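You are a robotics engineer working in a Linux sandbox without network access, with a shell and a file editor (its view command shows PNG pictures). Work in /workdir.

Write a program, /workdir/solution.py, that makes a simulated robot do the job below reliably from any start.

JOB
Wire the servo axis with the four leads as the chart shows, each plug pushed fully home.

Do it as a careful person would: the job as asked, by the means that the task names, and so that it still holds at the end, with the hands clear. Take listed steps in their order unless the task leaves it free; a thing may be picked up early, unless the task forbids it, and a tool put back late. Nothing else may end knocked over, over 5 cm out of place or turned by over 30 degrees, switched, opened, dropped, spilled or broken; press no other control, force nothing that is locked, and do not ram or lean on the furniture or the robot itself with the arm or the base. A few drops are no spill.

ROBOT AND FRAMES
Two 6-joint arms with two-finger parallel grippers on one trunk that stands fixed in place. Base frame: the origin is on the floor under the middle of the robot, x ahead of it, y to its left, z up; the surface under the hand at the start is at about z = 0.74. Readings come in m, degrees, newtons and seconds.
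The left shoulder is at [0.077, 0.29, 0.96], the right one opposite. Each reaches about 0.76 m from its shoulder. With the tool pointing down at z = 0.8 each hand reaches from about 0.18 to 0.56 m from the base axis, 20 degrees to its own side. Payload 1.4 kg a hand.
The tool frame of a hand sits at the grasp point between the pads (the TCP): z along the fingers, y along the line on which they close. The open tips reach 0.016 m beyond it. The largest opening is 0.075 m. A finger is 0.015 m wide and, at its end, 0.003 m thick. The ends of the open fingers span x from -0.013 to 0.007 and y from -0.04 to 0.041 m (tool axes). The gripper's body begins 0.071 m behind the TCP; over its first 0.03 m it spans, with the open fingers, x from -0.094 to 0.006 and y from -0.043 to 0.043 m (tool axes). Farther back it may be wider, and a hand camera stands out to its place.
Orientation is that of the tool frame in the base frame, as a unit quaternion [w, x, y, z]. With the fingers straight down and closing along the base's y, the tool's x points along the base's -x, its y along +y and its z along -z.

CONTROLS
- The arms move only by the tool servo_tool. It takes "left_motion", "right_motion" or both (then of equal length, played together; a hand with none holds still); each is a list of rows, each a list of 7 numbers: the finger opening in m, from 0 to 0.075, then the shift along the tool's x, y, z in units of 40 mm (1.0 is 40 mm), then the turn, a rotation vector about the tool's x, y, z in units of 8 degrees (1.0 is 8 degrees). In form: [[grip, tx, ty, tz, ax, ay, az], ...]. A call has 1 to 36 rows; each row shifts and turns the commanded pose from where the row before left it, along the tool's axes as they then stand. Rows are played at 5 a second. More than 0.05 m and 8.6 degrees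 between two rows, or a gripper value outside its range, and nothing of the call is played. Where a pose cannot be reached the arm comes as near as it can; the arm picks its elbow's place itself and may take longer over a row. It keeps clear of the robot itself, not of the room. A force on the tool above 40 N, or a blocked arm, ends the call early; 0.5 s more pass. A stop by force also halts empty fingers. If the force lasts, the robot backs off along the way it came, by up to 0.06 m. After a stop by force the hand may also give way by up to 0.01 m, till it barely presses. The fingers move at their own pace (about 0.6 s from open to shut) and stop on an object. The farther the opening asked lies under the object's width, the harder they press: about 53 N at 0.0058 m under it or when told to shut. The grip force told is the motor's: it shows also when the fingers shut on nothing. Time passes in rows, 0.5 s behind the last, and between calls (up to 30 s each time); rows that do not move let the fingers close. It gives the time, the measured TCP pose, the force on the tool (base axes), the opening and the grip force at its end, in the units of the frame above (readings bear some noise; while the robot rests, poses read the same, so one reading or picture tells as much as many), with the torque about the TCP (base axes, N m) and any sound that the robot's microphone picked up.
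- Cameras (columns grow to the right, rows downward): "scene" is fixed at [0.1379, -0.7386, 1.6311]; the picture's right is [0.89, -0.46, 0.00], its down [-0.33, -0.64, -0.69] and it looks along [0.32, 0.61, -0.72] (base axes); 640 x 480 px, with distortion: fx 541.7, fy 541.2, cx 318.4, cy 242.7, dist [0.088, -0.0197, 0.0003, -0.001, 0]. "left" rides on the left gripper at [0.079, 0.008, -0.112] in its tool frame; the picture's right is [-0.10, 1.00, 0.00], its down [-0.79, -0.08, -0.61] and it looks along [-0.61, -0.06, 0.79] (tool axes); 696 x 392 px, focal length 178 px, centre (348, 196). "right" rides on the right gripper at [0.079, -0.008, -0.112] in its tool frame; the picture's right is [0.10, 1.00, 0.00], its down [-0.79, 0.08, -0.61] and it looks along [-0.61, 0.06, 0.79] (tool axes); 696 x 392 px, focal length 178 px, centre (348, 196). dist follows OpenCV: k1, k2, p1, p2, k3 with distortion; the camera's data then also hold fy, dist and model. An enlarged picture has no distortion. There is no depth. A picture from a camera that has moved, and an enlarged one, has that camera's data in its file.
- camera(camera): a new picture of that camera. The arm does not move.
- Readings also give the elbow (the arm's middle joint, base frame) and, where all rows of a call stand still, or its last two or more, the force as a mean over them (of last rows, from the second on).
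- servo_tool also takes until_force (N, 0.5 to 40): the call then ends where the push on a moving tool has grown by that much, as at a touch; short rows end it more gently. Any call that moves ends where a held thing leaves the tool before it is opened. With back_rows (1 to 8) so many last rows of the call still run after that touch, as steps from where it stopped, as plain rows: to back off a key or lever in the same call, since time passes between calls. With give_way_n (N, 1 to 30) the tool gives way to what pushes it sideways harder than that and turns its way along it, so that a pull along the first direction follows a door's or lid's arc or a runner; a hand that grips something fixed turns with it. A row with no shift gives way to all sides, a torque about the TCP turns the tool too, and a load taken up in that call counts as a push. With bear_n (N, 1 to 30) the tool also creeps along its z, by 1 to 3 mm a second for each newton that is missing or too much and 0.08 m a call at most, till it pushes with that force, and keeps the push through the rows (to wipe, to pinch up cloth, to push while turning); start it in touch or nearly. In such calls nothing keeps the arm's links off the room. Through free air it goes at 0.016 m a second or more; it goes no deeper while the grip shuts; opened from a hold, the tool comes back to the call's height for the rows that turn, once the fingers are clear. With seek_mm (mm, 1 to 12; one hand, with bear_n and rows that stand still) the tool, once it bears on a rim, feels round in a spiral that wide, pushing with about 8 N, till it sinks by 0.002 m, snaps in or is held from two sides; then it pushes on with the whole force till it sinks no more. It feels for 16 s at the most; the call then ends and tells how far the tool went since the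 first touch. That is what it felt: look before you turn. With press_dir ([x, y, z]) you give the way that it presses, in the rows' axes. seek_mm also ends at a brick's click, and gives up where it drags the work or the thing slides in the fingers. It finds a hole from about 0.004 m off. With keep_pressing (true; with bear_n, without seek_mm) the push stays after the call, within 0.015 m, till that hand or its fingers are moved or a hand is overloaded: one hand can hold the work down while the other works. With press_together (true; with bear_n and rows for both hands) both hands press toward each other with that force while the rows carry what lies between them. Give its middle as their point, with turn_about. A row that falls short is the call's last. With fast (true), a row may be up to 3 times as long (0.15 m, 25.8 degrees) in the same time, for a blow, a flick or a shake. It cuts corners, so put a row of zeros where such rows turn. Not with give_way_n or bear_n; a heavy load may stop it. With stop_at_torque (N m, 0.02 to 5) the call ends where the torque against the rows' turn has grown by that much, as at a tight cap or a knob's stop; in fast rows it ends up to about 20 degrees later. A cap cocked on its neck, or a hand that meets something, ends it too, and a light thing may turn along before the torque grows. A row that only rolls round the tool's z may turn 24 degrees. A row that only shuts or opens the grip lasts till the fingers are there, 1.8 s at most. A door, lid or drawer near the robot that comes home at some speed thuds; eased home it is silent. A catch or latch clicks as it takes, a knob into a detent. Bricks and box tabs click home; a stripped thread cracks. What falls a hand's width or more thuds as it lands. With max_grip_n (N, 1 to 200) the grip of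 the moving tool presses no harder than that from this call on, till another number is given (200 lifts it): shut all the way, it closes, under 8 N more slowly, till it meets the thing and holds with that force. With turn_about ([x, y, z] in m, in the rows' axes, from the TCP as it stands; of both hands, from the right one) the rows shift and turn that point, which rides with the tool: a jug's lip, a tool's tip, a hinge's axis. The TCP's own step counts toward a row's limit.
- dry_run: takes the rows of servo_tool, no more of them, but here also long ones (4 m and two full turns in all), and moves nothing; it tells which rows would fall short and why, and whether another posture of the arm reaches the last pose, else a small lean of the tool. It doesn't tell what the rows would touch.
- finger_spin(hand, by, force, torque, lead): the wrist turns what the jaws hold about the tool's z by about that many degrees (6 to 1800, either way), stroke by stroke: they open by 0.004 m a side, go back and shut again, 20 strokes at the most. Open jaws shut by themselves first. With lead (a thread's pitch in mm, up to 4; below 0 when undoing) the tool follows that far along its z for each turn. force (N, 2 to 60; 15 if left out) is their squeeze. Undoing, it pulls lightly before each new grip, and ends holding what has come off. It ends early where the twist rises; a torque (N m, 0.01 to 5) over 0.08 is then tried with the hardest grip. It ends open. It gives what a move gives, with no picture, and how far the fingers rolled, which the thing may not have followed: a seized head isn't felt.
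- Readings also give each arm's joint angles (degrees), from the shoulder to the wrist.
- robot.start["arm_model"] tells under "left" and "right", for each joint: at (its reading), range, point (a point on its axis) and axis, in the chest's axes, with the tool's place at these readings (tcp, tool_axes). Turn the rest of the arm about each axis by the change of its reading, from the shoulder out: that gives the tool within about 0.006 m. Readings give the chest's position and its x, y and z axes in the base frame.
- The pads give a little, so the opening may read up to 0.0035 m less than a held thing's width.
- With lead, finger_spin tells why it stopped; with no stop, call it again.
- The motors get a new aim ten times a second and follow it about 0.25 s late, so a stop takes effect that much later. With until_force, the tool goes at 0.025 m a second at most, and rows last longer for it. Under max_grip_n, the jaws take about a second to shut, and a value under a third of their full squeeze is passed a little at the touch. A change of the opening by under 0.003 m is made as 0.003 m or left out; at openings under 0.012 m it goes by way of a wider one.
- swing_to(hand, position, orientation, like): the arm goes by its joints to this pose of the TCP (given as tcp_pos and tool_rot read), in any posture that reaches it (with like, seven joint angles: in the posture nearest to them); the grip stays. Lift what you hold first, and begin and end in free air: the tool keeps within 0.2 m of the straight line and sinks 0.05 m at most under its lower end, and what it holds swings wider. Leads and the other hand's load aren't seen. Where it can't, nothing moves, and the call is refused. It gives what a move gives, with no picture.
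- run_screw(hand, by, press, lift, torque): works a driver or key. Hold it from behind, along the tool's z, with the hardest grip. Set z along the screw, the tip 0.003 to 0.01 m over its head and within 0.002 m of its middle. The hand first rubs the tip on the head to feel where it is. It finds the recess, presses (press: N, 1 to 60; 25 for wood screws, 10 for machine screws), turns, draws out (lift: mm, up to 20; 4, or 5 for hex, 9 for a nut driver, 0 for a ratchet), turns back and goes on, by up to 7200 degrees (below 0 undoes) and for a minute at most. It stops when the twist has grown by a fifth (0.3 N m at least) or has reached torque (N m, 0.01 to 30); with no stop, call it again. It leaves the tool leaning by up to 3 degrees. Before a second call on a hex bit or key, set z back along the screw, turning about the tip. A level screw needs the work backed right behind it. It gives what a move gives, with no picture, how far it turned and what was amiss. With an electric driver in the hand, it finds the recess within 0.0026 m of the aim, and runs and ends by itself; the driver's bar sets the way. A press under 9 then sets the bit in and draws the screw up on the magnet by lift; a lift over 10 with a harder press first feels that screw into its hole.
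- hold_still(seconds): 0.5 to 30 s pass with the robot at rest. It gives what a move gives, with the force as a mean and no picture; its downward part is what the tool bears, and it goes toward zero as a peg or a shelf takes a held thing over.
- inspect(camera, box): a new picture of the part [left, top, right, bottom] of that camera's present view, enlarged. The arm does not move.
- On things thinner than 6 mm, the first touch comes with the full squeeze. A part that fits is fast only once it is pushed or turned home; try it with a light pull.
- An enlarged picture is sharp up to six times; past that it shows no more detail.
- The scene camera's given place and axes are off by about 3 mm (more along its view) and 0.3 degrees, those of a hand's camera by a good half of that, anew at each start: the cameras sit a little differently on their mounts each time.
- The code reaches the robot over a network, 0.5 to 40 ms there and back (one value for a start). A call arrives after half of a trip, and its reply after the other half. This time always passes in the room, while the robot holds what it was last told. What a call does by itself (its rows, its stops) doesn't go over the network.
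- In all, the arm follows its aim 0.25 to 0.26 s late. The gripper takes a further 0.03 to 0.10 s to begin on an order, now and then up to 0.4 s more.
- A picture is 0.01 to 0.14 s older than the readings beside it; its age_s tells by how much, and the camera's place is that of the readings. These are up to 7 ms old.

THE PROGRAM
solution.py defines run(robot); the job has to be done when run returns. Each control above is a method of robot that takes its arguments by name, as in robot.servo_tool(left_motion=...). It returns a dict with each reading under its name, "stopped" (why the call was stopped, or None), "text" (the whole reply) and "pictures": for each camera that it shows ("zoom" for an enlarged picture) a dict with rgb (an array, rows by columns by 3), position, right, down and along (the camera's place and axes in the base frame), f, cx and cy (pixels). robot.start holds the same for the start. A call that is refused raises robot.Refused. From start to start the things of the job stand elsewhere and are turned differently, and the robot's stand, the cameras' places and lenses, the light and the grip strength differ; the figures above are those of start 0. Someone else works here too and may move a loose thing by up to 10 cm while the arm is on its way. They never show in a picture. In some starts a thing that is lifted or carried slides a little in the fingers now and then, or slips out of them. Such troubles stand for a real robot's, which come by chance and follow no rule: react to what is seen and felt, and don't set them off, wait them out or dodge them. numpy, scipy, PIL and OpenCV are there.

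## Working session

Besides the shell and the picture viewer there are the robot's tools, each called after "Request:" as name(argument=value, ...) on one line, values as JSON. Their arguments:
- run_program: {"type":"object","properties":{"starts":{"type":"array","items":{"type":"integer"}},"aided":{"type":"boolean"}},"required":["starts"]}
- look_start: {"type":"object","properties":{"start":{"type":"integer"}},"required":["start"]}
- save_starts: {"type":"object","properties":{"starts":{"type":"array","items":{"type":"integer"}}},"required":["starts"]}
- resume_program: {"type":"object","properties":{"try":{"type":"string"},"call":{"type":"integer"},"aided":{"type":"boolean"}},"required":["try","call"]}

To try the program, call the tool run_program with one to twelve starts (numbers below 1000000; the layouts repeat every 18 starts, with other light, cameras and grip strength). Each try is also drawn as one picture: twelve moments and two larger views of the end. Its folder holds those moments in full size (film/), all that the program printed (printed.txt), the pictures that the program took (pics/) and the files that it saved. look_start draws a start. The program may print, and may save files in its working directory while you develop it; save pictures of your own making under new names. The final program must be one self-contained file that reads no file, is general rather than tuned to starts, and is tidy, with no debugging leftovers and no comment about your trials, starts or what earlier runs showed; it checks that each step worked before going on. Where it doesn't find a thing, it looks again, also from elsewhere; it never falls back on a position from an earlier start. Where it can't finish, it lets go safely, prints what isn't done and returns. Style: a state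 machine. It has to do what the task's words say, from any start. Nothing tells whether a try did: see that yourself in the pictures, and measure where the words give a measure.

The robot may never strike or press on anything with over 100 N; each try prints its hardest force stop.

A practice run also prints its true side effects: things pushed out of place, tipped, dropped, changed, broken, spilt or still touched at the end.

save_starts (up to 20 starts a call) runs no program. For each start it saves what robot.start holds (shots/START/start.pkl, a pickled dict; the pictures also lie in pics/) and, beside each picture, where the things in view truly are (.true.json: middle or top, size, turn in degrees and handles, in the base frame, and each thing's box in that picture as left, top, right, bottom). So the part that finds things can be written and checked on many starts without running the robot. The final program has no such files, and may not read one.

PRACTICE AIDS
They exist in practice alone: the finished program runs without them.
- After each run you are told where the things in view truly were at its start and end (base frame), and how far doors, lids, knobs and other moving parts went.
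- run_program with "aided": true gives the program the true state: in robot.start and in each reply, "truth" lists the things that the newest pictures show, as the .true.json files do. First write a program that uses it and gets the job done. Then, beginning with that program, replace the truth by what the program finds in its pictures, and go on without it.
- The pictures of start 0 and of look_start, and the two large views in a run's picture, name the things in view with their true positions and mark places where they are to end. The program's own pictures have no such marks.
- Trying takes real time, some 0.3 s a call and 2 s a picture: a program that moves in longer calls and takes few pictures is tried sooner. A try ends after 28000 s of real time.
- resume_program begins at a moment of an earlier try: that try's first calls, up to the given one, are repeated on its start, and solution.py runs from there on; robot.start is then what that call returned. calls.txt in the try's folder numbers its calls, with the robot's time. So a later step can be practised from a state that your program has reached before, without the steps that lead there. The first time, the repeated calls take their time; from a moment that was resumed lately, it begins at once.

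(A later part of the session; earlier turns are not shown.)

Request:
run_program(starts=[59,77,95,113,80,98,116,134,86,104,122,140], aided=true)

```text
start 59: the program ran to its end; ended at 415 s after 207 calls; force stops 0; side effects: none; picture: runs/038_start59/film.png
truly, at the start (base frame, m): red power lead middle [0.553, 0.36, 0.744]; red plug middle [0.443, 0.406, 0.748], turned 22.0 degrees; red plug middle [0.526, 0.44, 0.748], turned 22.0 degrees; green network lead middle [0.534, 0.463, 0.743]; green plug middle [0.442, 0.53, 0.747], turned 31.0 degrees; green plug middle [0.519, 0.576, 0.747], turned 31.0 degrees; yellow encoder lead middle [0.42, -0.144, 0.743]; yellow plug middle [0.375, -0.246, 0.747], turned -180.0 degrees; yellow plug middle [0.465, -0.246, 0.747], turned 180.0 degrees; orange motor lead middle [0.574, -0.223, 0.745]; orange plug middle [0.536, -0.318, 0.75], turned -176.0 degrees; orange plug middle [0.626, -0.311, 0.75], turned -176.0 degrees
truly, at the end (base frame, m): red power lead middle [0.38, 0.182, 0.772]; red plug middle [0.466, 0.292, 0.785], turned -90.0 degrees; red plug middle [0.466, 0.107, 0.785], turned -90.0 degrees; green network lead middle [0.367, 0.118, 0.766]; green plug middle [0.467, 0.172, 0.785], turned -90.0 degrees; green plug middle [0.467, 0.064, 0.785], turned -90.0 degrees; yellow encoder lead middle [0.42, -0.144, 0.743]; yellow plug middle [0.375, -0.246, 0.747], turned -180.0 degrees; yellow plug middle [0.465, -0.246, 0.747], turned 180.0 degrees; orange motor lead middle [0.574, -0.223, 0.745]; orange plug middle [0.536, -0.318, 0.75], turned -176.0 degrees; orange plug middle [0.626, -0.311, 0.75], turned -176.0 degrees
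done 4 real 676s setbacks 0

start 77: the program ran to its end; ended at 426 s after 213 calls; force stops 0; side effects: none; picture: runs/038_start77/film.png
truly, at the start (base frame, m): red power lead middle [0.553, 0.36, 0.744]; red plug middle [0.443, 0.406, 0.748], turned 22.0 degrees; red plug middle [0.526, 0.44, 0.748], turned 22.0 degrees; green network lead middle [0.534, 0.463, 0.743]; green plug middle [0.442, 0.53, 0.747], turned 31.0 degrees; green plug middle [0.519, 0.576, 0.747], turned 31.0 degrees; yellow encoder lead middle [0.42, -0.144, 0.743]; yellow plug middle [0.375, -0.246, 0.747], turned -180.0 degrees; yellow plug middle [0.465, -0.246, 0.747], turned 180.0 degrees; orange plug middle [0.536, -0.318, 0.75], turned -176.0 degrees
truly, at the end (base frame, m): red power lead middle [0.38, 0.182, 0.772]; red plug middle [0.466, 0.292, 0.785], turned -90.0 degrees; red plug middle [0.466, 0.107, 0.785], turned -91.0 degrees; green network lead middle [0.367, 0.118, 0.766]; green plug middle [0.467, 0.172, 0.785], turned -90.0 degrees; green plug middle [0.468, 0.064, 0.785], turned -90.0 degrees; yellow encoder lead middle [0.42, -0.144, 0.743]; yellow plug middle [0.375, -0.246, 0.747], turned -180.0 degrees; yellow plug middle [0.465, -0.246, 0.747], turned 180.0 degrees; orange motor lead middle [0.574, -0.223, 0.745]; orange plug middle [0.536, -0.318, 0.75], turned -176.0 degrees; orange plug middle [0.626, -0.311, 0.75], turned -176.0 degrees
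done 4 real 689s setbacks 0

start 95: the program ran to its end; ended at 483 s after 244 calls; force stops 0; side effects: none; picture: runs/038_start95/film.png
truly, at the start (base frame, m): red power lead middle [0.553, 0.36, 0.744]; red plug middle [0.443, 0.406, 0.748], turned 22.0 degrees; red plug middle [0.526, 0.44, 0.748], turned 22.0 degrees; green network lead middle [0.534, 0.463, 0.743]; green plug middle [0.442, 0.53, 0.747], turned 31.0 degrees; green plug middle [0.519, 0.576, 0.747], turned 31.0 degrees; yellow encoder lead middle [0.42, -0.144, 0.743]; yellow plug middle [0.375, -0.246, 0.747], turned -180.0 degrees; yellow plug middle [0.465, -0.246, 0.747], turned 180.0 degrees; orange motor lead middle [0.574, -0.223, 0.745]; orange plug middle [0.536, -0.318, 0.75], turned -176.0 degrees; orange plug middle [0.626, -0.311, 0.75], turned -176.0 degrees
truly, at the end (base frame, m): red power lead middle [0.393, 0.196, 0.799]; red plug middle [0.466, 0.292, 0.785], turned -90.0 degrees; red plug middle [0.466, 0.107, 0.785], turned 90.0 degrees; green network lead middle [0.366, 0.117, 0.768]; green plug middle [0.467, 0.172, 0.785], turned -90.0 degrees; green plug middle [0.467, 0.064, 0.785], turned -90.0 degrees; yellow encoder lead middle [0.42, -0.144, 0.743]; yellow plug middle [0.375, -0.246, 0.747], turned -180.0 degrees; yellow plug middle [0.465, -0.246, 0.747], turned 180.0 degrees; orange motor lead middle [0.574, -0.223, 0.745]; orange plug middle [0.536, -0.318, 0.75], turned -176.0 degrees; orange plug middle [0.626, -0.311, 0.75], turned -176.0 degrees
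done 4 real 833s setbacks 0

start 113: the program ran to its end; ended at 541 s after 279 calls; force stops 0; side effects: none; picture: runs/038_start113/film.png
truly, at the start (base frame, m): red power lead middle [0.553, 0.36, 0.744]; red plug middle [0.443, 0.406, 0.748], turned 22.0 degrees; red plug middle [0.526, 0.44, 0.748], turned 22.0 degrees; green network lead middle [0.534, 0.463, 0.743]; green plug middle [0.442, 0.53, 0.747], turned 31.0 degrees; green plug middle [0.519, 0.576, 0.747], turned 31.0 degrees; yellow encoder lead middle [0.42, -0.144, 0.743]; yellow plug middle [0.375, -0.246, 0.747], turned -180.0 degrees; yellow plug middle [0.465, -0.246, 0.747], turned 180.0 degrees; orange motor lead middle [0.574, -0.223, 0.745]; orange plug middle [0.536, -0.318, 0.75], turned -176.0 degrees; orange plug middle [0.626, -0.311, 0.75], turned -176.0 degrees
truly, at the end (base frame, m): red power lead middle [0.398, 0.196, 0.806]; red plug middle [0.466, 0.292, 0.785], turned -90.0 degrees; red plug middle [0.466, 0.107, 0.785], turned 89.0 degrees; green network lead middle [0.366, 0.117, 0.768]; green plug middle [0.468, 0.172, 0.785], turned -90.0 degrees; green plug middle [0.467, 0.064, 0.785], turned -90.0 degrees; yellow encoder lead middle [0.42, -0.144, 0.743]; yellow plug middle [0.375, -0.246, 0.747], turned -180.0 degrees; yellow plug middle [0.465, -0.246, 0.747], turned 180.0 degrees; orange motor lead middle [0.574, -0.223, 0.745]; orange plug middle [0.536, -0.318, 0.75], turned -176.0 degrees; orange plug middle [0.626, -0.311, 0.75], turned -176.0 degrees
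done 4 real 919s setbacks 3 shift_grip put_down find

start 80: the program ran to its end; ended at 743 s after 399 calls; force stops 0; side effects: rig red lead a is still touched; picture: runs/038_start80/film.png
truly, at the start (base frame, m): red power lead middle [0.552, 0.244, 0.746]; red plug middle [0.451, 0.288, 0.748], turned 3.0 degrees; red plug middle [0.541, 0.293, 0.748], turned 3.0 degrees; green network lead middle [0.476, 0.289, 0.743]; green plug middle [0.439, 0.39, 0.747], turned 1.0 degrees; green plug middle [0.529, 0.392, 0.747], turned 1.0 degrees; yellow encoder lead middle [0.394, -0.368, 0.743]; yellow plug middle [0.34, -0.466, 0.747], turned 175.0 degrees; yellow plug middle [0.429, -0.474, 0.747], turned 175.0 degrees; orange motor lead middle [0.634, -0.313, 0.745]; orange plug middle [0.658, -0.39, 0.75], turned -158.0 degrees; orange plug middle [0.742, -0.356, 0.75], turned -158.0 degrees
truly, at the end (base frame, m): red power lead middle [0.45, 0.098, 0.762]; red plug middle [0.445, 0.234, 0.759], turned -73.0 degrees; red plug middle [0.513, 0.008, 0.785], turned -94.0 degrees; green network lead middle [0.465, -0.001, 0.766]; green plug middle [0.517, 0.072, 0.785], turned -89.0 degrees; green plug middle [0.516, -0.035, 0.786], turned -93.0 degrees; yellow encoder lead middle [0.394, -0.368, 0.743]; yellow plug middle [0.34, -0.466, 0.747], turned 175.0 degrees; yellow plug middle [0.429, -0.474, 0.747], turned 175.0 degrees; orange motor lead middle [0.634, -0.313, 0.745]; orange plug middle [0.658, -0.39, 0.75], turned -158.0 degrees; orange plug middle [0.742, -0.356, 0.75], turned -158.0 degrees; wiring chart middle [0.788, 0.022, 0.873], turned -87.0 degrees
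Traceback (most recent call last):
  File "solution.py", line 2037, in run
    state = state()
  File "solution.py", line 1983, in g
    if _time.time() - T0 > globals().get('WATCHDOG', 1900): raise RuntimeError('watchdog')
                                                            ^^^^^^^^^^^^^^^^^^^^^^^^^^^^^^
RuntimeError: watchdog

done 3 real 1361s setbacks 10 shift_grip reach reach grip put_down put_down put_down put_down put_down put_down

start 98: the program ran to its end; ended at 768 s after 426 calls; force stops 0; side effects: rig green lead b is still touched; picture: runs/038_start98/film.png
truly, at the start (base frame, m): red power lead middle [0.552, 0.244, 0.746]; red plug middle [0.451, 0.288, 0.748], turned 3.0 degrees; red plug middle [0.541, 0.293, 0.748], turned 3.0 degrees; green network lead middle [0.476, 0.289, 0.743]; green plug middle [0.439, 0.39, 0.747], turned 1.0 degrees; green plug middle [0.529, 0.392, 0.747], turned 1.0 degrees; yellow encoder lead middle [0.394, -0.368, 0.743]; yellow plug middle [0.34, -0.466, 0.747], turned 175.0 degrees; yellow plug middle [0.429, -0.474, 0.747], turned 175.0 degrees; orange motor lead middle [0.634, -0.313, 0.745]; orange plug middle [0.658, -0.39, 0.75], turned -158.0 degrees; orange plug middle [0.742, -0.356, 0.75], turned -158.0 degrees
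truly, at the end (base frame, m): red power lead middle [0.3, 0.328, 0.671]; red plug middle [0.306, 0.316, 0.516], turned -101.0 degrees; green network lead middle [0.327, 0.063, 0.723]; green plug middle [0.286, 0.067, 0.574], turned 2.0 degrees; green plug middle [0.477, 0.076, 0.783], turned 180.0 degrees; yellow encoder lead middle [0.394, -0.368, 0.743]; yellow plug middle [0.34, -0.466, 0.747], turned 175.0 degrees; yellow plug middle [0.429, -0.474, 0.747], turned 175.0 degrees; orange motor lead middle [0.634, -0.313, 0.745]; orange plug middle [0.658, -0.39, 0.75], turned -158.0 degrees; orange plug middle [0.742, -0.356, 0.75], turned -158.0 degrees; wiring chart middle [0.788, 0.022, 0.873], turned -87.0 degrees
Traceback (most recent call last):
  File "solution.py", line 2037, in run
    state = state()
  File "solution.py", line 1983, in g
    if _time.time() - T0 > globals().get('WATCHDOG', 1900): raise RuntimeError('watchdog')
                                                            ^^^^^^^^^^^^^^^^^^^^^^^^^^^^^^
RuntimeError: watchdog

done 0 real 1351s setbacks 19 shift_grip grip grip grip find shift_grip grip grip grip find put_down put_down put_down put_down put_down put_down put_down push align

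start 116: the program ran to its end; ended at 788 s after 424 calls; force stops 0; side effects: rig red lead b is still touched; picture: runs/038_start116/film.png
truly, at the start (base frame, m): red power lead middle [0.552, 0.244, 0.746]; red plug middle [0.451, 0.288, 0.748], turned 3.0 degrees; red plug middle [0.541, 0.293, 0.748], turned 3.0 degrees; green network lead middle [0.476, 0.289, 0.743]; green plug middle [0.439, 0.39, 0.747], turned 1.0 degrees; green plug middle [0.529, 0.392, 0.747], turned 1.0 degrees; yellow encoder lead middle [0.394, -0.368, 0.743]; yellow plug middle [0.34, -0.466, 0.747], turned 175.0 degrees; yellow plug middle [0.429, -0.474, 0.747], turned 175.0 degrees; orange motor lead middle [0.634, -0.313, 0.745]; orange plug middle [0.658, -0.39, 0.75], turned -158.0 degrees; orange plug middle [0.742, -0.356, 0.75], turned -158.0 degrees
truly, at the end (base frame, m): red power lead middle [0.409, -0.05, 0.764]; red plug middle [0.364, -0.01, 0.748], turned -50.0 degrees; red plug middle [0.453, 0.008, 0.785], turned -87.0 degrees; green network lead middle [0.39, -0.003, 0.758]; green plug middle [0.517, -0.036, 0.785], turned 90.0 degrees; green plug middle [0.422, 0.116, 0.749], turned 156.0 degrees; yellow encoder lead middle [0.394, -0.368, 0.743]; yellow plug middle [0.34, -0.466, 0.747], turned 175.0 degrees; yellow plug middle [0.429, -0.474, 0.747], turned 175.0 degrees; orange motor lead middle [0.634, -0.313, 0.745]; orange plug middle [0.658, -0.39, 0.75], turned -158.0 degrees; orange plug middle [0.742, -0.356, 0.75], turned -158.0 degrees; wiring chart middle [0.788, 0.022, 0.873], turned -87.0 degrees
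Traceback (most recent call last):
  File "solution.py", line 2037, in run
    state = state()
  File "solution.py", line 1983, in g
    if _time.time() - T0 > globals().get('WATCHDOG', 1900): raise RuntimeError('watchdog')
                                                            ^^^^^^^^^^^^^^^^^^^^^^^^^^^^^^
RuntimeError: watchdog

done 1 real 1350s setbacks 17 enter align put_down put_down put_down put_down put_down put_down enter align put_down grip grip grip find reach reach

start 134: the program ran to its end; ended at 694 s after 359 calls; force stops 0; side effects: none; picture: runs/038_start134/film.png
truly, at the start (base frame, m): red power lead middle [0.552, 0.244, 0.746]; red plug middle [0.451, 0.288, 0.748], turned 3.0 degrees; red plug middle [0.541, 0.293, 0.748], turned 3.0 degrees; green network lead middle [0.476, 0.289, 0.743]; green plug middle [0.439, 0.39, 0.747], turned 1.0 degrees; green plug middle [0.529, 0.392, 0.747], turned 1.0 degrees; yellow encoder lead middle [0.394, -0.368, 0.743]; yellow plug middle [0.34, -0.466, 0.747], turned 175.0 degrees; yellow plug middle [0.429, -0.474, 0.747], turned 175.0 degrees; orange motor lead middle [0.634, -0.313, 0.745]; orange plug middle [0.658, -0.39, 0.75], turned -158.0 degrees; orange plug middle [0.742, -0.356, 0.75], turned -158.0 degrees
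truly, at the end (base frame, m): red power lead middle [0.469, 0.087, 0.778]; red plug middle [0.516, 0.192, 0.785], turned -90.0 degrees; red plug middle [0.516, 0.007, 0.785], turned -90.0 degrees; green network lead middle [0.491, 0.027, 0.766]; green plug middle [0.517, 0.072, 0.785], turned 90.0 degrees; green plug middle [0.517, -0.036, 0.785], turned -90.0 degrees; yellow encoder lead middle [0.394, -0.368, 0.743]; yellow plug middle [0.34, -0.466, 0.747], turned 175.0 degrees; yellow plug middle [0.429, -0.474, 0.747], turned 175.0 degrees; orange motor lead middle [0.634, -0.313, 0.745]; orange plug middle [0.658, -0.39, 0.75], turned -158.0 degrees; orange plug middle [0.742, -0.356, 0.75], turned -158.0 degrees
done 4 real 1206s setbacks 4 find grip shift_grip check

start 86: the program ran to its end; ended at 522 s after 264 calls; force stops 0; side effects: none; picture: runs/038_start86/film.png
truly, at the start (base frame, m): red power lead middle [0.624, 0.253, 0.754]; red plug middle [0.522, 0.308, 0.748], turned 30.0 degrees; red plug middle [0.6, 0.353, 0.748], turned 30.0 degrees; green network lead middle [0.524, 0.321, 0.743]; green plug middle [0.477, 0.424, 0.747], turned 1.0 degrees; green plug middle [0.567, 0.426, 0.747], turned 1.0 degrees; yellow encoder lead middle [0.539, -0.427, 0.743]; yellow plug middle [0.462, -0.508, 0.747], turned 160.0 degrees; yellow plug middle [0.546, -0.539, 0.747], turned 160.0 degrees; orange motor lead middle [0.577, -0.315, 0.745]; orange plug middle [0.551, -0.408, 0.75], turned -166.0 degrees; orange plug middle [0.638, -0.386, 0.75], turned -166.0 degrees
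truly, at the end (base frame, m): red power lead middle [0.374, 0.09, 0.779]; red plug middle [0.466, 0.192, 0.785], turned -90.0 degrees; red plug middle [0.466, 0.007, 0.785], turned -90.0 degrees; green network lead middle [0.369, 0.031, 0.765]; green plug middle [0.467, 0.072, 0.785], turned -90.0 degrees; green plug middle [0.467, -0.036, 0.785], turned -90.0 degrees; yellow encoder lead middle [0.539, -0.427, 0.743]; yellow plug middle [0.462, -0.508, 0.747], turned 160.0 degrees; yellow plug middle [0.546, -0.539, 0.747], turned 160.0 degrees; orange motor lead middle [0.577, -0.315, 0.745]; orange plug middle [0.551, -0.408, 0.75], turned -166.0 degrees; orange plug middle [0.638, -0.386, 0.75], turned -166.0 degrees
done 4 real 884s setbacks 2 put_down put_down

start 104: the program ran to its end; ended at 620 s after 314 calls; force stops 0; side effects: none; picture: runs/038_start104/film.png
truly, at the start (base frame, m): red power lead middle [0.624, 0.253, 0.754]; red plug middle [0.522, 0.308, 0.748], turned 30.0 degrees; red plug middle [0.6, 0.353, 0.748], turned 30.0 degrees; green network lead middle [0.524, 0.321, 0.743]; green plug middle [0.477, 0.424, 0.747], turned 1.0 degrees; green plug middle [0.567, 0.426, 0.747], turned 1.0 degrees; yellow encoder lead middle [0.539, -0.427, 0.743]; yellow plug middle [0.462, -0.508, 0.747], turned 160.0 degrees; yellow plug middle [0.546, -0.539, 0.747], turned 160.0 degrees; orange motor lead middle [0.577, -0.315, 0.745]; orange plug middle [0.551, -0.408, 0.75], turned -166.0 degrees; orange plug middle [0.638, -0.386, 0.75], turned -166.0 degrees
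truly, at the end (base frame, m): red power lead middle [0.374, 0.09, 0.778]; red plug middle [0.466, 0.192, 0.785], turned -89.0 degrees; red plug middle [0.466, 0.007, 0.785], turned -90.0 degrees; green network lead middle [0.369, 0.027, 0.764]; green plug middle [0.467, 0.072, 0.785], turned -90.0 degrees; green plug middle [0.467, -0.036, 0.785], turned -90.0 degrees; yellow encoder lead middle [0.539, -0.427, 0.743]; yellow plug middle [0.462, -0.508, 0.747], turned 160.0 degrees; yellow plug middle [0.546, -0.539, 0.747], turned 160.0 degrees; orange motor lead middle [0.577, -0.315, 0.745]; orange plug middle [0.551, -0.408, 0.75], turned -166.0 degrees; orange plug middle [0.638, -0.386, 0.75], turned -166.0 degrees
done 4 real 1063s setbacks 5 push check put_down put_down check

start 122: the program ran to its end; ended at 544 s after 277 calls; force stops 1, the hardest at 40 N; side effects: none; picture: runs/038_start122/film.png
truly, at the start (base frame, m): red power lead middle [0.624, 0.253, 0.754]; red plug middle [0.522, 0.308, 0.748], turned 30.0 degrees; red plug middle [0.6, 0.353, 0.748], turned 30.0 degrees; green network lead middle [0.524, 0.321, 0.743]; green plug middle [0.477, 0.424, 0.747], turned 1.0 degrees; green plug middle [0.567, 0.426, 0.747], turned 1.0 degrees; yellow encoder lead middle [0.539, -0.427, 0.743]; yellow plug middle [0.462, -0.508, 0.747], turned 160.0 degrees; yellow plug middle [0.546, -0.539, 0.747], turned 160.0 degrees; orange motor lead middle [0.577, -0.315, 0.745]; orange plug middle [0.551, -0.408, 0.75], turned -166.0 degrees; orange plug middle [0.638, -0.386, 0.75], turned -166.0 degrees
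truly, at the end (base frame, m): red power lead middle [0.374, 0.09, 0.78]; red plug middle [0.466, 0.192, 0.785], turned -90.0 degrees; red plug middle [0.466, 0.007, 0.785], turned -90.0 degrees; green network lead middle [0.369, 0.031, 0.764]; green plug middle [0.467, 0.072, 0.785], turned -90.0 degrees; green plug middle [0.467, -0.036, 0.785], turned -91.0 degrees; yellow encoder lead middle [0.539, -0.427, 0.743]; yellow plug middle [0.462, -0.508, 0.747], turned 160.0 degrees; yellow plug middle [0.546, -0.539, 0.747], turned 160.0 degrees; orange motor lead middle [0.577, -0.315, 0.745]; orange plug middle [0.551, -0.408, 0.75], turned -166.0 degrees; orange plug middle [0.638, -0.386, 0.75], turned -166.0 degrees
done 4 real 936s setbacks 2 grip put_down

start 140: the program ran to its end; ended at 485 s after 236 calls; force stops 0; side effects: none; picture: runs/038_start140/film.png
truly, at the start (base frame, m): red power lead middle [0.624, 0.253, 0.754]; red plug middle [0.522, 0.308, 0.748], turned 30.0 degrees; red plug middle [0.6, 0.353, 0.748], turned 30.0 degrees; green network lead middle [0.524, 0.321, 0.743]; green plug middle [0.477, 0.424, 0.747], turned 1.0 degrees; green plug middle [0.567, 0.426, 0.747], turned 1.0 degrees; yellow encoder lead middle [0.539, -0.427, 0.743]; yellow plug middle [0.462, -0.508, 0.747], turned 160.0 degrees; yellow plug middle [0.546, -0.539, 0.747], turned 160.0 degrees; orange motor lead middle [0.577, -0.315, 0.745]; orange plug middle [0.551, -0.408, 0.75], turned -166.0 degrees; orange plug middle [0.638, -0.386, 0.75], turned -166.0 degrees
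truly, at the end (base frame, m): red power lead middle [0.373, 0.093, 0.778]; red plug middle [0.466, 0.192, 0.785], turned -90.0 degrees; red plug middle [0.466, 0.008, 0.785], turned -92.0 degrees; green network lead middle [0.383, 0.009, 0.773]; green plug middle [0.467, 0.072, 0.785], turned -90.0 degrees; green plug middle [0.467, -0.036, 0.785], turned -90.0 degrees; yellow encoder lead middle [0.539, -0.427, 0.743]; yellow plug middle [0.462, -0.508, 0.747], turned 160.0 degrees; yellow plug middle [0.546, -0.539, 0.747], turned 160.0 degrees; orange motor lead middle [0.577, -0.315, 0.745]; orange plug middle [0.551, -0.408, 0.75], turned -166.0 degrees; orange plug middle [0.638, -0.386, 0.75], turned -166.0 degrees
done 4 real 805s setbacks 1 find
```

```bash
cd /workdir && python3 dev/sm.py 038_start80; python3 dev/sm.py 038_start98; python3 dev/sm.py 038_start116; python3 dev/sm.py 038_start134; cat dev/tr.sh; cat dev/devlog.py
```

```text
038_start80
  drive IN@35: FrgDS[hand did not get behind plug]l FrgDSg aE4P3 ok c-0.75
  controller NET@99: FrgDSl FrgDSl Frg aE2P3 ok c-0.0
  drive 24 V@157: FrgDSl FrgDSl FrgDSl Frg aE2P3 ok c-0.25
  supply OUT@237: Fr[fingers did not get down]l Fr[fingers did not get down]l FrgDSg[fingers did not close on plu]l FrgDSl FrgDSl FrgDSl FrgD[plug did not get to free tab]l FrgD[plug had to be laid down aga]Sl FrgD[plug had to be laid down aga]Sl FrgD[plug had to be laid down aga]Sl FrgD[plug had to be laid down aga]Sl FrgD[plug had to be laid down aga] TRACEBACK
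038_start98
  drive IN@35: FrgDS[hand did not get behind plug]l FrgDSl FrgDSl Frg[fingers did not close on plu]l Frg[fingers did not close on plu]l Frg[fingers did not close on plu]l F[no plug to take hold of] DRAGHAULl FrgDS<stopped in row 5 (left hand): the he>[hand did not get behind plug]l Frg[fingers did not close on plu]l Frg[fingers did not close on plu]l Frg[fingers did not close on plu]l F[no plug to take hold of] DRAGHAULl FrgD[plug had to be laid down aga]Sl FrgD[plug had to be laid down aga]Sl FrgD[plug had to be laid down aga]Sl FrgD[plug had to be laid down aga]Sl
  controller NET@271: FrgDSl FrgDSl FrgDSl FrgDSl FrgD[plug had to be laid down aga]Sl Frg<None ['heard: thud']>D[plug had to be laid down aga]Sl FrgD[plug had to be laid down aga]Sg aE11P[plug did not snap home]2b a[plug has slid in fingers] TRACEBACK
038_start116
  drive IN@35: FrgDSgDSg aE[nose did not go in]11b a[plug has to be taken anew]DSl FrgDSl FrgD[plug had to be laid down aga]Sl Frg aE2P3 ok c-0.5
  controller NET@155: FrgDSl FrgDSl FrgDSl FrgDSl FrgD[plug had to be laid down aga]Sl FrgD[plug had to be laid down aga]Sl FrgD[plug had to be laid down aga]Sl FrgD[plug had to be laid down aga]Sl FrgD[plug had to be laid down aga]Sl Frg aE[nose did not go in]11b a[plug has to be taken anew]D[plug had to be laid down aga]Sl Frg[fingers did not close on plu]l Frg[fingers did not close on plu]l Frg[fingers did not close on plu]l F[no plug to take hold of] DRAGHAULl Fr[fingers did not get down]l Fr[fingers did not get down]l
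  drive 24 V@393: FrgDSgDSg TRACEBACK
038_start134
  drive IN@35: FrgDSg aE2P3 ok c-0.75
  controller NET@75: F[no plug to take hold of] DRAGHAULl FrgDSl FrgDSl FrgDSl Frg[fingers did not close on plu]l FrgDSg aE2P4 ok c-0.5
  drive 24 V@192: FrgDSl FrgDSl FrgDS<stopped in row 1 (left hand): the he>[hand did not get behind plug]l FrgDSg aE2P2 ok c4.0[plug is not fully home] REGRIPP3 ok c-0.25
  supply OUT@307: FrgDSl Frg aE2P4 ok c-0.25 c-0.25 c-0.5 c-0.25
#!/bin/bash
# compact trace: dev/tr.sh RUN [from-call] [to-call]
python3 - "$@" <<'PY'
import sys,re
a=int(sys.argv[2]) if len(sys.argv)>2 else 0; b=int(sys.argv[3]) if len(sys.argv)>3 else 1e9; c=0
for l in open(f'/workdir/runs/{sys.argv[1]}/trace.txt'):
    m=re.search(r' call (\d+) t=',l)
    if m: c=int(m.group(1))
    if not a<=c<=b or 'sighting' in l: continue
    l=re.sub(r' t=\d+ real=\d+','',l.rstrip()); l=re.sub(r'array|\(|\)|,','',l); l=re.sub(r'\. ',' ',l); l=re.sub(r'\.\]',']',l); l=re.sub(r' +',' ',l).replace('[ ','[').replace(' ]',']').replace('tilt/yaw/lean ','')
    print(l[:170])
PY


import pickle, time as _time, traceback
np.set_printoptions(precision=1, suppress=True, linewidth=200)
LOG = []
NOTES = {}
TRACE = open('trace.txt', 'w', buffering=1)
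T0 = _time.time()
import builtins
def say(*a): builtins.print(*a, file=TRACE)
def show(T): return f"{T[:3,3]*1000} {np.array([heading_of(T),np.arcsin(np.clip(T[2,0],-1,1)),np.arctan2(T[2,1],T[2,2])])/DEG}"
def hpr(T): return np.array([heading_of(T),np.arcsin(np.clip(T[2,0],-1,1)),np.arctan2(T[2,1],T[2,2])])/DEG
_call = Link.call
NPIC = [0]
def _logged(self, control, **k):
    o = _call(self, control, **k)
    LOG.append(dict(name=control, args=k, out=o, readings={a: b for a, b in self.readings.items() if a not in ('pictures', 'truth', 'text', 'arm_model')}, notes=dict(NOTES)))
    extra = [l for l in o.get('text', '').split('\n') if l and not l.startswith(('stops so far', 'left_', 'right_', 'chest', 'time', 'right joints', 'left joints'))]
    if control == 'servo_tool' and (extra or o.get('stopped')): say('      !', N(), o.get('stopped'), str(extra)[:260])
    return o
Link.call = _logged
_look = Arm.look
def _looked(self, *a, **k):
    v = _look(self, *a, **k); LOG[-1].update(camera=v.camera, balance=self.balance, side=self.side, tool=self.tool, at=a[0]); return v
Arm.look = _looked
def truth_plugs(colour):
    for e in LOG[::-1]:
        if 'truth' in e['out']: return [(np.array(t['centre']) * 1000, (t['yaw'] + 270) % 360 - 180, t['tilt']) for t in e['out']['truth'] if t['name'] == colour + ' plug']
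    return []
import io
SNAPS = {}
BASE = [0]
class _P(pickle.Pickler):
    def persistent_id(self, o):
        if isinstance(o, Link): return ('link',)
        if isinstance(o, Panel): return ('panel',)
        if isinstance(o, Kind): return ('kind', o.name)
        if isinstance(o, type) and globals().get(o.__name__) is o and o.__module__ == Link.__module__: return ('class', o.__name__)
        if isinstance(o, np.ndarray) and o.size > 100000: return ('none',)
def freeze(w):
    f = io.BytesIO(); _P(f).dump(w.__dict__); return f.getvalue()
def thaw(blob, robot):
    link = Link(robot)
    class U(pickle.Unpickler):
        def persistent_load(self, p):
            return {'link': lambda: link, 'panel': Panel, 'kind': lambda: KINDS[p[1]], 'class': lambda: globals()[p[1]], 'none': lambda: None}[p[0]]()
    w = Wiring.__new__(Wiring); w.__dict__.update(U(io.BytesIO(blob)).load())
    for k, v in globals().get('FRESH', {}).items(): w.__dict__.setdefault(k, v)
    return w
def snap(w, name):
    SNAPS[N()] = (name, freeze(w), {a: b for a, b in w.link.readings.items() if a not in ('pictures', 'truth', 'arm_model')})
    pickle.dump(SNAPS, open('snaps.pkl', 'wb'))
def N(): return BASE[0] + len(LOG)
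def _wrap(name, after=None, state=False):
    f = getattr(Wiring, name)
    def g(self, *a, **k):
        if state:
            if _time.time() - T0 > globals().get('WATCHDOG', 1900): raise RuntimeError('watchdog')
            snap(self, name)
            NOTES.update(state=name, socket=self.socket and self.socket.name, colour=self.socket and self.kind.name)
            say(f"{name.upper()} {self.socket.name if self.socket else ''} call {N()} t={self.link.readings['time']:.0f} real={_time.time()-T0:.0f}")
        r = f(self, *a, **k)
        if after: after(self, r, *a)
        return r
    g.__name__ = name
    setattr(Wiring, name, g)
def _mid(self, F): return F @ pose([(self.kind.nose - self.kind.length) / 2, 0, 0])
def _plug(self, r, *a):
    LOG[-1].update(plug=r, place=a[0], expected=a[1] if len(a) > 1 else None)
    say('   plug', N(), None if r is None else show(_mid(self, r)), 'true', sorted(truth_plugs(self.kind.name), key=lambda t: np.linalg.norm(t[0] / 1000 - a[0]))[:1])
def _held(self, r, *a):
    LOG[-1].update(plug=self.arm.tool @ inverse(self.held)); h = self.held
    say('   held', N(), r, 'tip', carry(h, [0, 0, .016]) * 1000, 'tilt/yaw/lean', np.array([np.arctan2(h[0, 2], -h[2, 2]), np.arcsin(-h[0, 1]), np.arcsin(h[2, 1])]) / DEG, 'w', self.arm.reading('grip_width'), NOTES.get('clarity'))
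def _mouth(self, r, *a):
    if r is not None: LOG[-1].update(plug=self.arm.tool @ inverse(self.held))
    say('   mouth', N(), None if r is None else r * 1000, hpr(inverse(self.mouth) @ self.arm.tool @ inverse(self.held)) if r is not None else '', 'F', np.array(self.arm.reading('wrist_force')), 'true', *[f'{t[0]} {t[1]:.0f} {t[2]}' for t in truth_plugs(self.kind.name) if t[0][2] > 775 and abs(t[0][1] - 1000 * self.arm.tool[1, 3]) < 25])
SETS = []
def _set(self, r, *a): say('   SETBACK', a[1] if len(a) > 1 else ''); SETS.append(f"{self.socket.name}:{NOTES.get('state')}")
for _n in DEV_STATES if 'DEV_STATES' in globals() else 'survey choose reach grip let_go draw_out put_down carry_over align enter push back_off release finish drag check regrip shift_grip flatten haul'.split():
    if hasattr(Wiring, _n): _wrap(_n, state=True)
_wrap('find', lambda s, r: say('   grasp', s.grasp and s.grasp.manner, s.grasp and s.grasp.on_side, 'tow' if s.towing else '', 'true', truth_plugs(s.kind.name)), True)
_wrap('see_plug', _plug); _wrap('see_held', _held); _wrap('see_mouth', _mouth); _wrap('setback', _set)
_wrap('release', lambda s, r: say('   after', *[f'{t[0]} {t[1]:.0f} {t[2]}' for t in truth_plugs(s.kind.name)]))
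_pb = proud_by
def proud_by(v, k, h):
    r = _pb(v, k, h); LOG[-1].update(plug=v.camera @ h @ pose([-r[0], 0, 0])); say('   proud', N(), round(r[0] * 1000, 2), round(float(r[2]), 2), round(r[1] / DEG)); return r
_hp = held_plug
def held_plug(*a):
    r = _hp(*a); NOTES['clarity'] = round(float(r[1]), 2); return r
_print = print
def print(*a):
    if not str(a[0]).startswith('Not done'): return
    _print(*a)
_wrap('see_chart', lambda s, r: say('   chart', r and (show(r[0]), r[1]['green'])))
_wrap('learn', lambda s, r, c, f: say('   sighting', len(f[1]), show(s.panel), np.abs(c.misses(c.unknowns)[-6:])))
_wrap('go', lambda s, r, *a: r or say('   no go', show(a[0])))
def run(robot):
    global T0; T0 = _time.time()
    if 'RESUMES' in globals() and robot.start['time'] > 5:
        globals()['RESUME'] = min(RESUMES, key=lambda r: abs(pickle.load(open(f'/workdir/runs/{r[0]}/snaps.pkl', 'rb'))[r[1]][2]['time'] - robot.start['time']))
    if 'RESUME' in globals():
        name, blob, readings = pickle.load(open(f'/workdir/runs/{RESUME[0]}/snaps.pkl', 'rb'))[RESUME[1]]
        w = thaw(blob, robot); BASE[0] = RESUME[1]; name = RESUME[2] if len(RESUME) > 2 else name
        if 'left_tcp_pos' not in robot.start: w.link.readings = readings
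        drift = np.abs(np.subtract(readings[w.arm.side + '_tcp_pos'], w.arm.reading('tcp_pos'))).max()
        say('resumed', name, 'drift', drift)
    else:
        w, name = Wiring(robot), 'survey'
    try:
        state = getattr(w, name)
        while state:
            state = state()
    except Exception:
        say(traceback.format_exc()); _print(traceback.format_exc()[-600:])
    finally:
        _print(f"done {sum(s.done for s in w.sockets)} real {_time.time()-T0:.0f}s setbacks {len(SETS)} {' '.join(x.split(':')[1] for x in SETS)[:150]}")
        for e in LOG:
            for p in (e['out'].get('pictures') or {}).values(): p['rgb'] = None
        pickle.dump(dict(start=robot.start, log=LOG, panel=w.panel, base=BASE[0]), open('log.pkl', 'wb'))
```

```bash
cd /workdir && cat src/60_plan.py src/45_room.py src/50_arm.py
```

```text
# ---------------------------------------------------------------- planning

TRAVEL_Z = TABLE_Z + 0.1
HOVER = 0.035
CABLE = SimpleNamespace(width=4.5 * MM, height=4.5 * MM, length=0.0)


def freedom(room, arm, target, opening):
    """How much room the arm has at the pose: above 1 is ample, under 0 it cannot be there."""
    clear = room.clearance(target, opening)
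    angles = arm.kinematics.posture(target) if clear > 0 else None
    if angles is None:
        return -1.0
    return min(min(clear, room.wrist_clearance(arm.kinematics, angles)) / (8 * MM),
               (arm.kinematics.margin(angles) - 3 * DEG) / (8 * DEG))


def route(room, arm, goal, load, lowest, pace):
    """Poses, one a row, that take the hand clear of everything to the goal; None if there are none."""
    kinematics, start = arm.kinematics, arm.aim
    least = min(8 * MM, *(room.clearance(end, arm.span, load) - 2 * MM for end in (start, goal)))
    margin = min(2 * DEG, kinematics.margin(arm.posture) - 0.5 * DEG)

    def passable(poses):
        angles = arm.posture
        for target in poses:
            angles = kinematics.solve(target, angles)
            if (angles is None or kinematics.margin(angles) < margin or room.clearance(target, arm.span, load) < least
                    or room.wrist_clearance(kinematics, angles) < min(least, 0)):
                return False
        return True

    def lifts(frame, height):
        """Poses at that height above the frame: straight up, nearer to the shoulder or farther; then less tilted."""
        rise, toward = height - frame[2, 3], (kinematics.points[0] - frame[:3, 3]) * (1, 1, 0)
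        if rise <= 0:
            return [frame]
        poses = (pose(frame[:3, 3] + rise * (share * toward / np.linalg.norm(toward) + (0, 0, 1)),
                      turn(righting * np.cross(frame[:3, 2], (0, 0, -1))) @ frame[:3, :3])
                 for righting in (0, 0.4, 1) for share in (0, 0.6, -0.8))
        return (each for each in poses if kinematics.posture(each) is not None)

    def swing(first, second):
        ends = [kinematics.posture(end) for end in (first, second)]
        if ends[0] is None or ends[1] is None:
            return None
        count = 2 + int(np.abs(ends[1] - ends[0]).max() / (3 * DEG))
        return [kinematics.forward(angles)[0] for angles in np.linspace(*ends, count)]

    for height in max(lowest, min(start[2, 3], goal[2, 3])) + np.array([0, 0.04, 0.08, 0.14]):
        firsts = (first for first in lifts(start, height) if passable(line(start, first, pace=pace)))
        for first, second in product(islice(firsts, 3), islice(lifts(goal, height), 3)):
            poses = line(start, first, first, second, second, goal, pace=pace)
            if passable(poses):
                return poses
            between = swing(first, second)
            if between and passable(poses := line(start, first, *between, second, goal, pace=pace)):
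                return poses
    return None


class Grasp:
    """A way to take a plug by its sides. Tilted far enough toward the nose, the hand can plug it in."""

    TILTS = (46, 42, 25, 10, -5, -20)

    def __init__(self, kind, on_side, tilt, lean=0, yaw=0, backward=False, play=18):
        self.kind, self.on_side, self.backward = kind, on_side, backward
        self.manner = tilt, lean, yaw, backward, play
        self.width, height = (kind.height, kind.width) if on_side else (kind.width, kind.height)
        self.direct = tilt > 30 and not (yaw or backward or on_side)
        self.cost = 3 * (not self.direct) + backward + abs(lean) / 10 + abs(yaw) / 12 + (18 - play) / 10
        self.cost += (46 - tilt) / 15 if self.direct else abs(tilt - 10) / 60
        tilt, lean, yaw = np.radians([tilt, lean, yaw])
        self.opening = round(self.width + (play + 24 * abs(np.sin(yaw)) + 10 * abs(np.sin(lean))) * MM, 3)
        tip = [np.interp(tilt / DEG, (33, 42), (-24, -18.5)) * MM if self.direct else -kind.length / 2, 0,
               (0.8 + 6 * abs(np.sin(tilt))) * MM + self.opening / 2.5 * abs(np.sin(lean)) - height / 2]
        self.parting = round(self.width + 9 * MM, 3)
        self.tool, self.held = (
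            pose(tip, tool_axes(yaw * share + np.pi * backward, tilt, lean * share)) @ pose([0, 0, -0.016])
            for share in (1, 0))

    @classmethod
    def all(cls, kind, on_side):
        manners = product(cls.TILTS, (0, -12, 12), (0, -14, 14, -28, 28), (False, True), (18, 10))
        return [cls(kind, on_side, *manner) for manner in manners]


def squared(held):
    """The tool's pose in a held plug's frame, as the flat pads make it: centred and without yaw or lean."""
    tip, across = carry(held, [0, 0, 0.016]), np.sign(held[1, 1])
    along = held[:3, 2] * (1, 0, 1) / np.hypot(held[0, 2], held[2, 2])
    return pose(tip * (1, 0, 1), np.c_[np.cross([0, across, 0], along), [0, across, 0], along]) @ pose([0, 0, -0.016])


def well_held(held, tilt=22):
    """Whether a plug that is held like that lies square between the pads, with the fingers tilted at least so far."""
    return held[1, 1] > np.cos(6 * DEG) and np.arctan2(held[0, 2], -held[2, 2]) > tilt * DEG


def best_grasp(room, arm, plug, grasps, least=0.0):
    """The grasp that is cheapest when a lack of room, or of sight, is counted in too."""
    best = (np.inf, None)
    for grasp in sorted(grasps, key=lambda grasp: grasp.cost):
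        if grasp.cost >= best[0]:
            break
        tool = plug @ grasp.tool
        free = freedom(room, arm, tool, grasp.opening)
        if free > least:
            free = min(free, freedom(room, arm, raised(tool, HOVER), grasp.opening), 1)
        blind = room.hides((raised(tool, HOVER) @ arm.mount)[:3, 3], carry(plug, [-grasp.kind.length, 0, 0]))
        if free > least and grasp.cost + 2 * (1 - free) + blind < best[0]:
            best = (grasp.cost + 2 * (1 - free) + blind, grasp)
    return best[1]


def vantage(room, arm, point, distance, heading, tilts):
    """Tool poses, from about that heading, in which the hand's camera sees the point past the fingers."""
    sight = arm.mount @ pose(distance * np.array([0, -np.sin(22 * DEG), np.cos(22 * DEG)]))
    for swing in np.radians([0, -25, 25, -50, 50, -80, 80]):
        for tilt in np.radians(tilts):
            axes = tool_axes(heading + swing, tilt)
            target = pose(point - axes @ sight[:3, 3], axes)
            if freedom(room, arm, target, arm.span) > 0.5 and not room.hides((target @ arm.mount)[:3, 3], point):
                yield target
                break


# ---------------------------------------------------------------- the room

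def hand_balls(opening):
    """The gripper and its camera as balls in the tool frame; the radii allow for the pose's errors."""
    balls = [(x, y, z, 0) for x in np.linspace(-94, 6, 5) for y in (-43, -20, 20, 43) for z in (-62, -101)]
    balls += [(-44, 0, -130, 30), (20, 0, -122, 10), (50, 0, -122, 10), (88, -8, -124, 18), (88, 8, -124, 18)]
    for z in (16, 8, 0, -10, -20, -33, -47, -60):
        front, thickness = np.interp(z, (-47, 16), (-94, -6)), np.interp(z, (-55, 16), (24, 3))
        balls += [(x, side * (opening / 2 / MM + y), z, 0) for x in np.linspace(front, 6.5, 2 + int(-front // 25))
                  for y in (0, thickness) for side in (-1, 1)]
    balls = np.array(balls) * MM
    return balls[:, :3], balls[:, 3] + 1.5 * MM + 0.04 * np.linalg.norm(balls[:, :3] - [0, 0, 0.016], axis=1)


class Room:
    """The table, and the boxes that the hands keep clear of."""

    def __init__(self):
        self.boxes, self.hands = {}, {}
        self.put("robot's deck", np.eye(4), (-0.3, -0.6, 0.5), (0.15, 0.6, 0.88))
        self.put("robot's trunk", np.eye(4), (-0.3, -0.4, 0.5), (0.12, 0.4, 1.7))

    def put(self, name, frame, low, high):
        self.boxes[name] = inverse(frame), np.add(high, low) / 2, np.subtract(high, low) / 2

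    def drop(self, prefix):
        self.boxes = {name: value for name, value in self.boxes.items() if not name.startswith(prefix)}

    def distances(self, points):
        """How far each point is outside the nearest box."""
        frames, middles, halves = (np.array(values) for values in zip(*self.boxes.values()))
        local = points @ frames[:, :3, :3].transpose(0, 2, 1) + (frames[:, :3, 3] - middles)[:, None]
        beyond = np.abs(local) - halves[:, None]
        return np.min(np.linalg.norm(np.maximum(beyond, 0), axis=2) + np.minimum(beyond.max(axis=2), 0), axis=0)

    def clearance(self, tool, opening, load=()):
        """How far the hand and the points that it carries are from the boxes, and the hand from the table."""
        if opening not in self.hands:
            self.hands[opening] = hand_balls(opening)
        centres, radii = self.hands[opening]
        points = carry(tool, centres)
        above = np.where(centres[:, 2] > -0.025, 1.0, points[:, 2] - TABLE_Z)
        least = np.min(np.minimum(self.distances(points), above) - radii)
        return min(least, self.distances(carry(tool, load)).min() - 3 * MM) if len(load) else least

    def wrist_clearance(self, kinematics, angles):
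        joints = kinematics.forward(angles)[1]
        return self.distances(np.r_[joints[3:], [0.7 * joints[3] + 0.3 * joints[2]]]).min() - 0.055

    def hides(self, eye, points):
        """Which of the points the boxes hide from the eye."""
        hidden = np.zeros(np.shape(points)[:-1], bool)
        for frame, middle, half in self.boxes.values():
            start, rate = carry(frame, eye) - middle, (points - eye) @ frame[:3, :3].T + 1e-12
            near, far = (-start - np.sign(rate) * half) / rate, (-start + np.sign(rate) * half) / rate
            hidden |= np.maximum(near.max(axis=-1), 0) < np.minimum(far.min(axis=-1), 1)
        return hidden


# ---------------------------------------------------------------- the arms

class Link:
    """The line to the robot; keeps its newest readings and the sounds that it picked up."""

    def __init__(self, robot):
        self.robot, self.readings, self.sounds = robot, robot.start, ""

    def call(self, control, **arguments):
        reply = getattr(self.robot, control)(**arguments)
        if "left_tcp_pos" in reply:
            self.readings = reply
        self.sounds += reply.get("heard") or ""
        return reply

    def heard(self, sound):
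        """Whether that sound has come since it was last asked for."""
        before, self.sounds = self.sounds, self.sounds.replace(sound, "")
        return sound in before


class Arm:
    """One arm with its gripper and camera. Its poses are true ones, as far as it is calibrated."""

    def __init__(self, link, side):
        start = link.robot.start
        self.link, self.side = link, side
        self.sign = 1 if side == "left" else -1
        chest = pose(start["chest position"], np.array(start["chest axes"]).T)
        self.kinematics = Kinematics(start["arm_model"][side], chest)
        self.lens = View(start["pictures"][side])
        self.mount = self.given_mount = inverse(self.read_tool) @ self.lens.camera
        self.balance = np.ones(3)
        self.command, self.posture = self.read_tool, self.angles
        self.opening = self.reading("grip_width")

    def reading(self, name):
        return self.link.readings[f"{self.side}_{name}"]

    @property
    def read_tool(self):
        w, x, y, z = self.reading("tool_rot")
        return pose(self.reading("tcp_pos"), Rotation.from_quat([x, y, z, w]).as_matrix())

    @property
    def angles(self):
        return np.radians(self.reading("joint angles"))[self.kinematics.used]

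    @property
    def tool(self):
        return inverse(self.kinematics.misreading(self.angles)) @ self.read_tool

    @property
    def aim(self):
        return inverse(self.kinematics.misreading(self.posture)) @ self.command

    @property
    def camera(self):
        return self.tool @ self.mount

    @property
    def span(self):
        """How far apart the fingers are or are about to be."""
        return round(max(self.opening, self.reading("grip_width")), 3)

    def look(self, at, zoom):
        """A picture from the hand, enlarged about that point."""
        size = self.lens.size / zoom
        corner = np.clip(self.lens.pixels(inverse(self.camera), at) - size / 2, 0, self.lens.size - size)
        box = [int(round(v)) for v in (*corner, *(corner + size))]
        view = View(self.link.call("inspect", camera=self.side, box=box)["pictures"]["zoom"], self.balance)
        view.camera = self.camera
        return view

    def row(self, target):
        posture = self.kinematics.solve(target, self.posture)
        if posture is not None:
            self.posture = posture
        command = self.kinematics.misreading(self.posture) @ target
        step = inverse(self.command) @ command
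        shift, spin = step[:3, 3] / 0.04, turn_vector(step) / (8 * DEG)
        row = np.round(np.r_[shift, spin] / max(1.0, np.linalg.norm(shift) / 1.2, np.linalg.norm(spin) / 1.05), 3)
        self.command = rigid(self.command @ pose(0.04 * row[:3], turn(8 * DEG * row[3:])))
        return [float(np.clip(self.opening, 0, 0.075)), *row.tolist()]

    def catch_up(self):
        """Rows are relative, so the command kept here drifts from the robot's. Mend that at rest in free air."""
        self.command = blend(self.command, self.read_tool, 0.15)

    def play(self, targets, rest=0, **options):
        """Go through the poses, one a row; False if the robot stopped on the way."""
        targets = list(targets) + list(targets[-1:]) * rest
        for first in range(0, len(targets), 36):
            before = self.command, self.posture
            rows = [self.row(target) for target in targets[first:first + 36]]
            try:
                reply = self.link.call("servo_tool", **{f"{self.side}_motion": rows}, **options)
            except self.link.robot.Refused:
                self.command, self.posture = before
                return False
            if reply["stopped"] or "out of reach" in reply["text"]:
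                self.command, self.posture = self.read_tool, self.angles
                return False
        return True

    def move(self, *waypoints, pace=0.02, rest=1, **options):
        """Go through the poses in straight lines, at most pace metres a row."""
        return self.play(line(self.aim, *waypoints, pace=pace), rest, **options)

    def grip(self, opening, **options):
        self.opening = opening
        self.play([self.aim], rest=2, **options)
        return self.reading("grip_width")

    def settle(self, target, tolerance, tries=4):
        """Bring the soft arm to the pose, by aiming beyond it by what it lacks."""
        for _ in range(tries):
            distance, angle = gap(self.tool, target)
            if distance < tolerance and angle < 0.7 * DEG + 5 * tolerance:
                return True
            aim = blend(self.aim, self.aim @ inverse(self.tool) @ target, 1.0 if distance > 2 * MM else 0.7)
            if gap(aim, target)[0] > 0.015 or not self.move(aim, pace=0.008):
                return False
        return gap(self.tool, target)[0] < 2 * tolerance

    def pressing(self, anchor, forces, at):
        """Poses to aim at in order to stay at the anchor while pressing with these forces at that point."""
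        angles = self.kinematics.solve(anchor, self.angles)
        angles = self.angles if angles is None else angles
        return [self.kinematics.shift(angles, self.kinematics.lead(angles, force, at)) @ anchor for force in forces]


class Calibration:
    """Finds the panel's place, and each arm's joint offsets, camera mount and footing, from sightings."""

    SPREAD = np.r_[np.full(6, 2.5 * DEG), spread_of(1.8, 0.2), spread_of(2.5, 0.7)]

    def __init__(self, arms):
        self.arms, self.sightings, self.unknowns = arms, [], None

    @property
    def panel(self):
        x, y, heading = self.unknowns[:3]
        return pose([x, y, TABLE_Z + SOCKET_HEIGHT], level(heading))

    def add(self, arm, seen, points):
        """Take in the panel's pose in the arm's camera, and the points on it that bore this out."""
        if self.unknowns is None:
            first = arm.camera @ seen
            self.unknowns = np.r_[first[:2, 3], heading_of(first), np.zeros(len(self.SPREAD) * len(self.arms))]
        middle = pose(points.mean(axis=0))
        self.sightings.append((arm, arm.angles, arm.read_tool, middle, seen @ middle))
        fit = least_squares(self.misses, self.unknowns, loss="soft_l1", f_scale=2, x_scale=0.01, max_nfev=12)
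        self.misses(fit.x)

    def misses(self, unknowns):
        self.unknowns = unknowns
        own = unknowns[3:].reshape(len(self.arms), -1)
        for arm, values in zip(self.arms, own):
            arm.kinematics.offsets = values[:6]
            arm.mount = arm.given_mount @ pose(values[6:9], turn(values[9:12]))
            shoulder = pose(arm.kinematics.points[0])
            arm.kinematics.footing = shoulder @ pose(values[12:15], turn(values[15:])) @ inverse(shoulder)
        misses, panel = [(own / self.SPREAD).ravel()], self.panel
        for arm, angles, read, middle, seen in self.sightings:
            error = inverse(arm.kinematics.misreading(angles) @ panel @ middle) @ read @ arm.mount @ seen
            misses.append(np.r_[error[:3, 3], cv2.Rodrigues(error[:3, :3])[0].ravel()] / spread_of(1.0, 0.35))
        return np.concatenate(misses)
```

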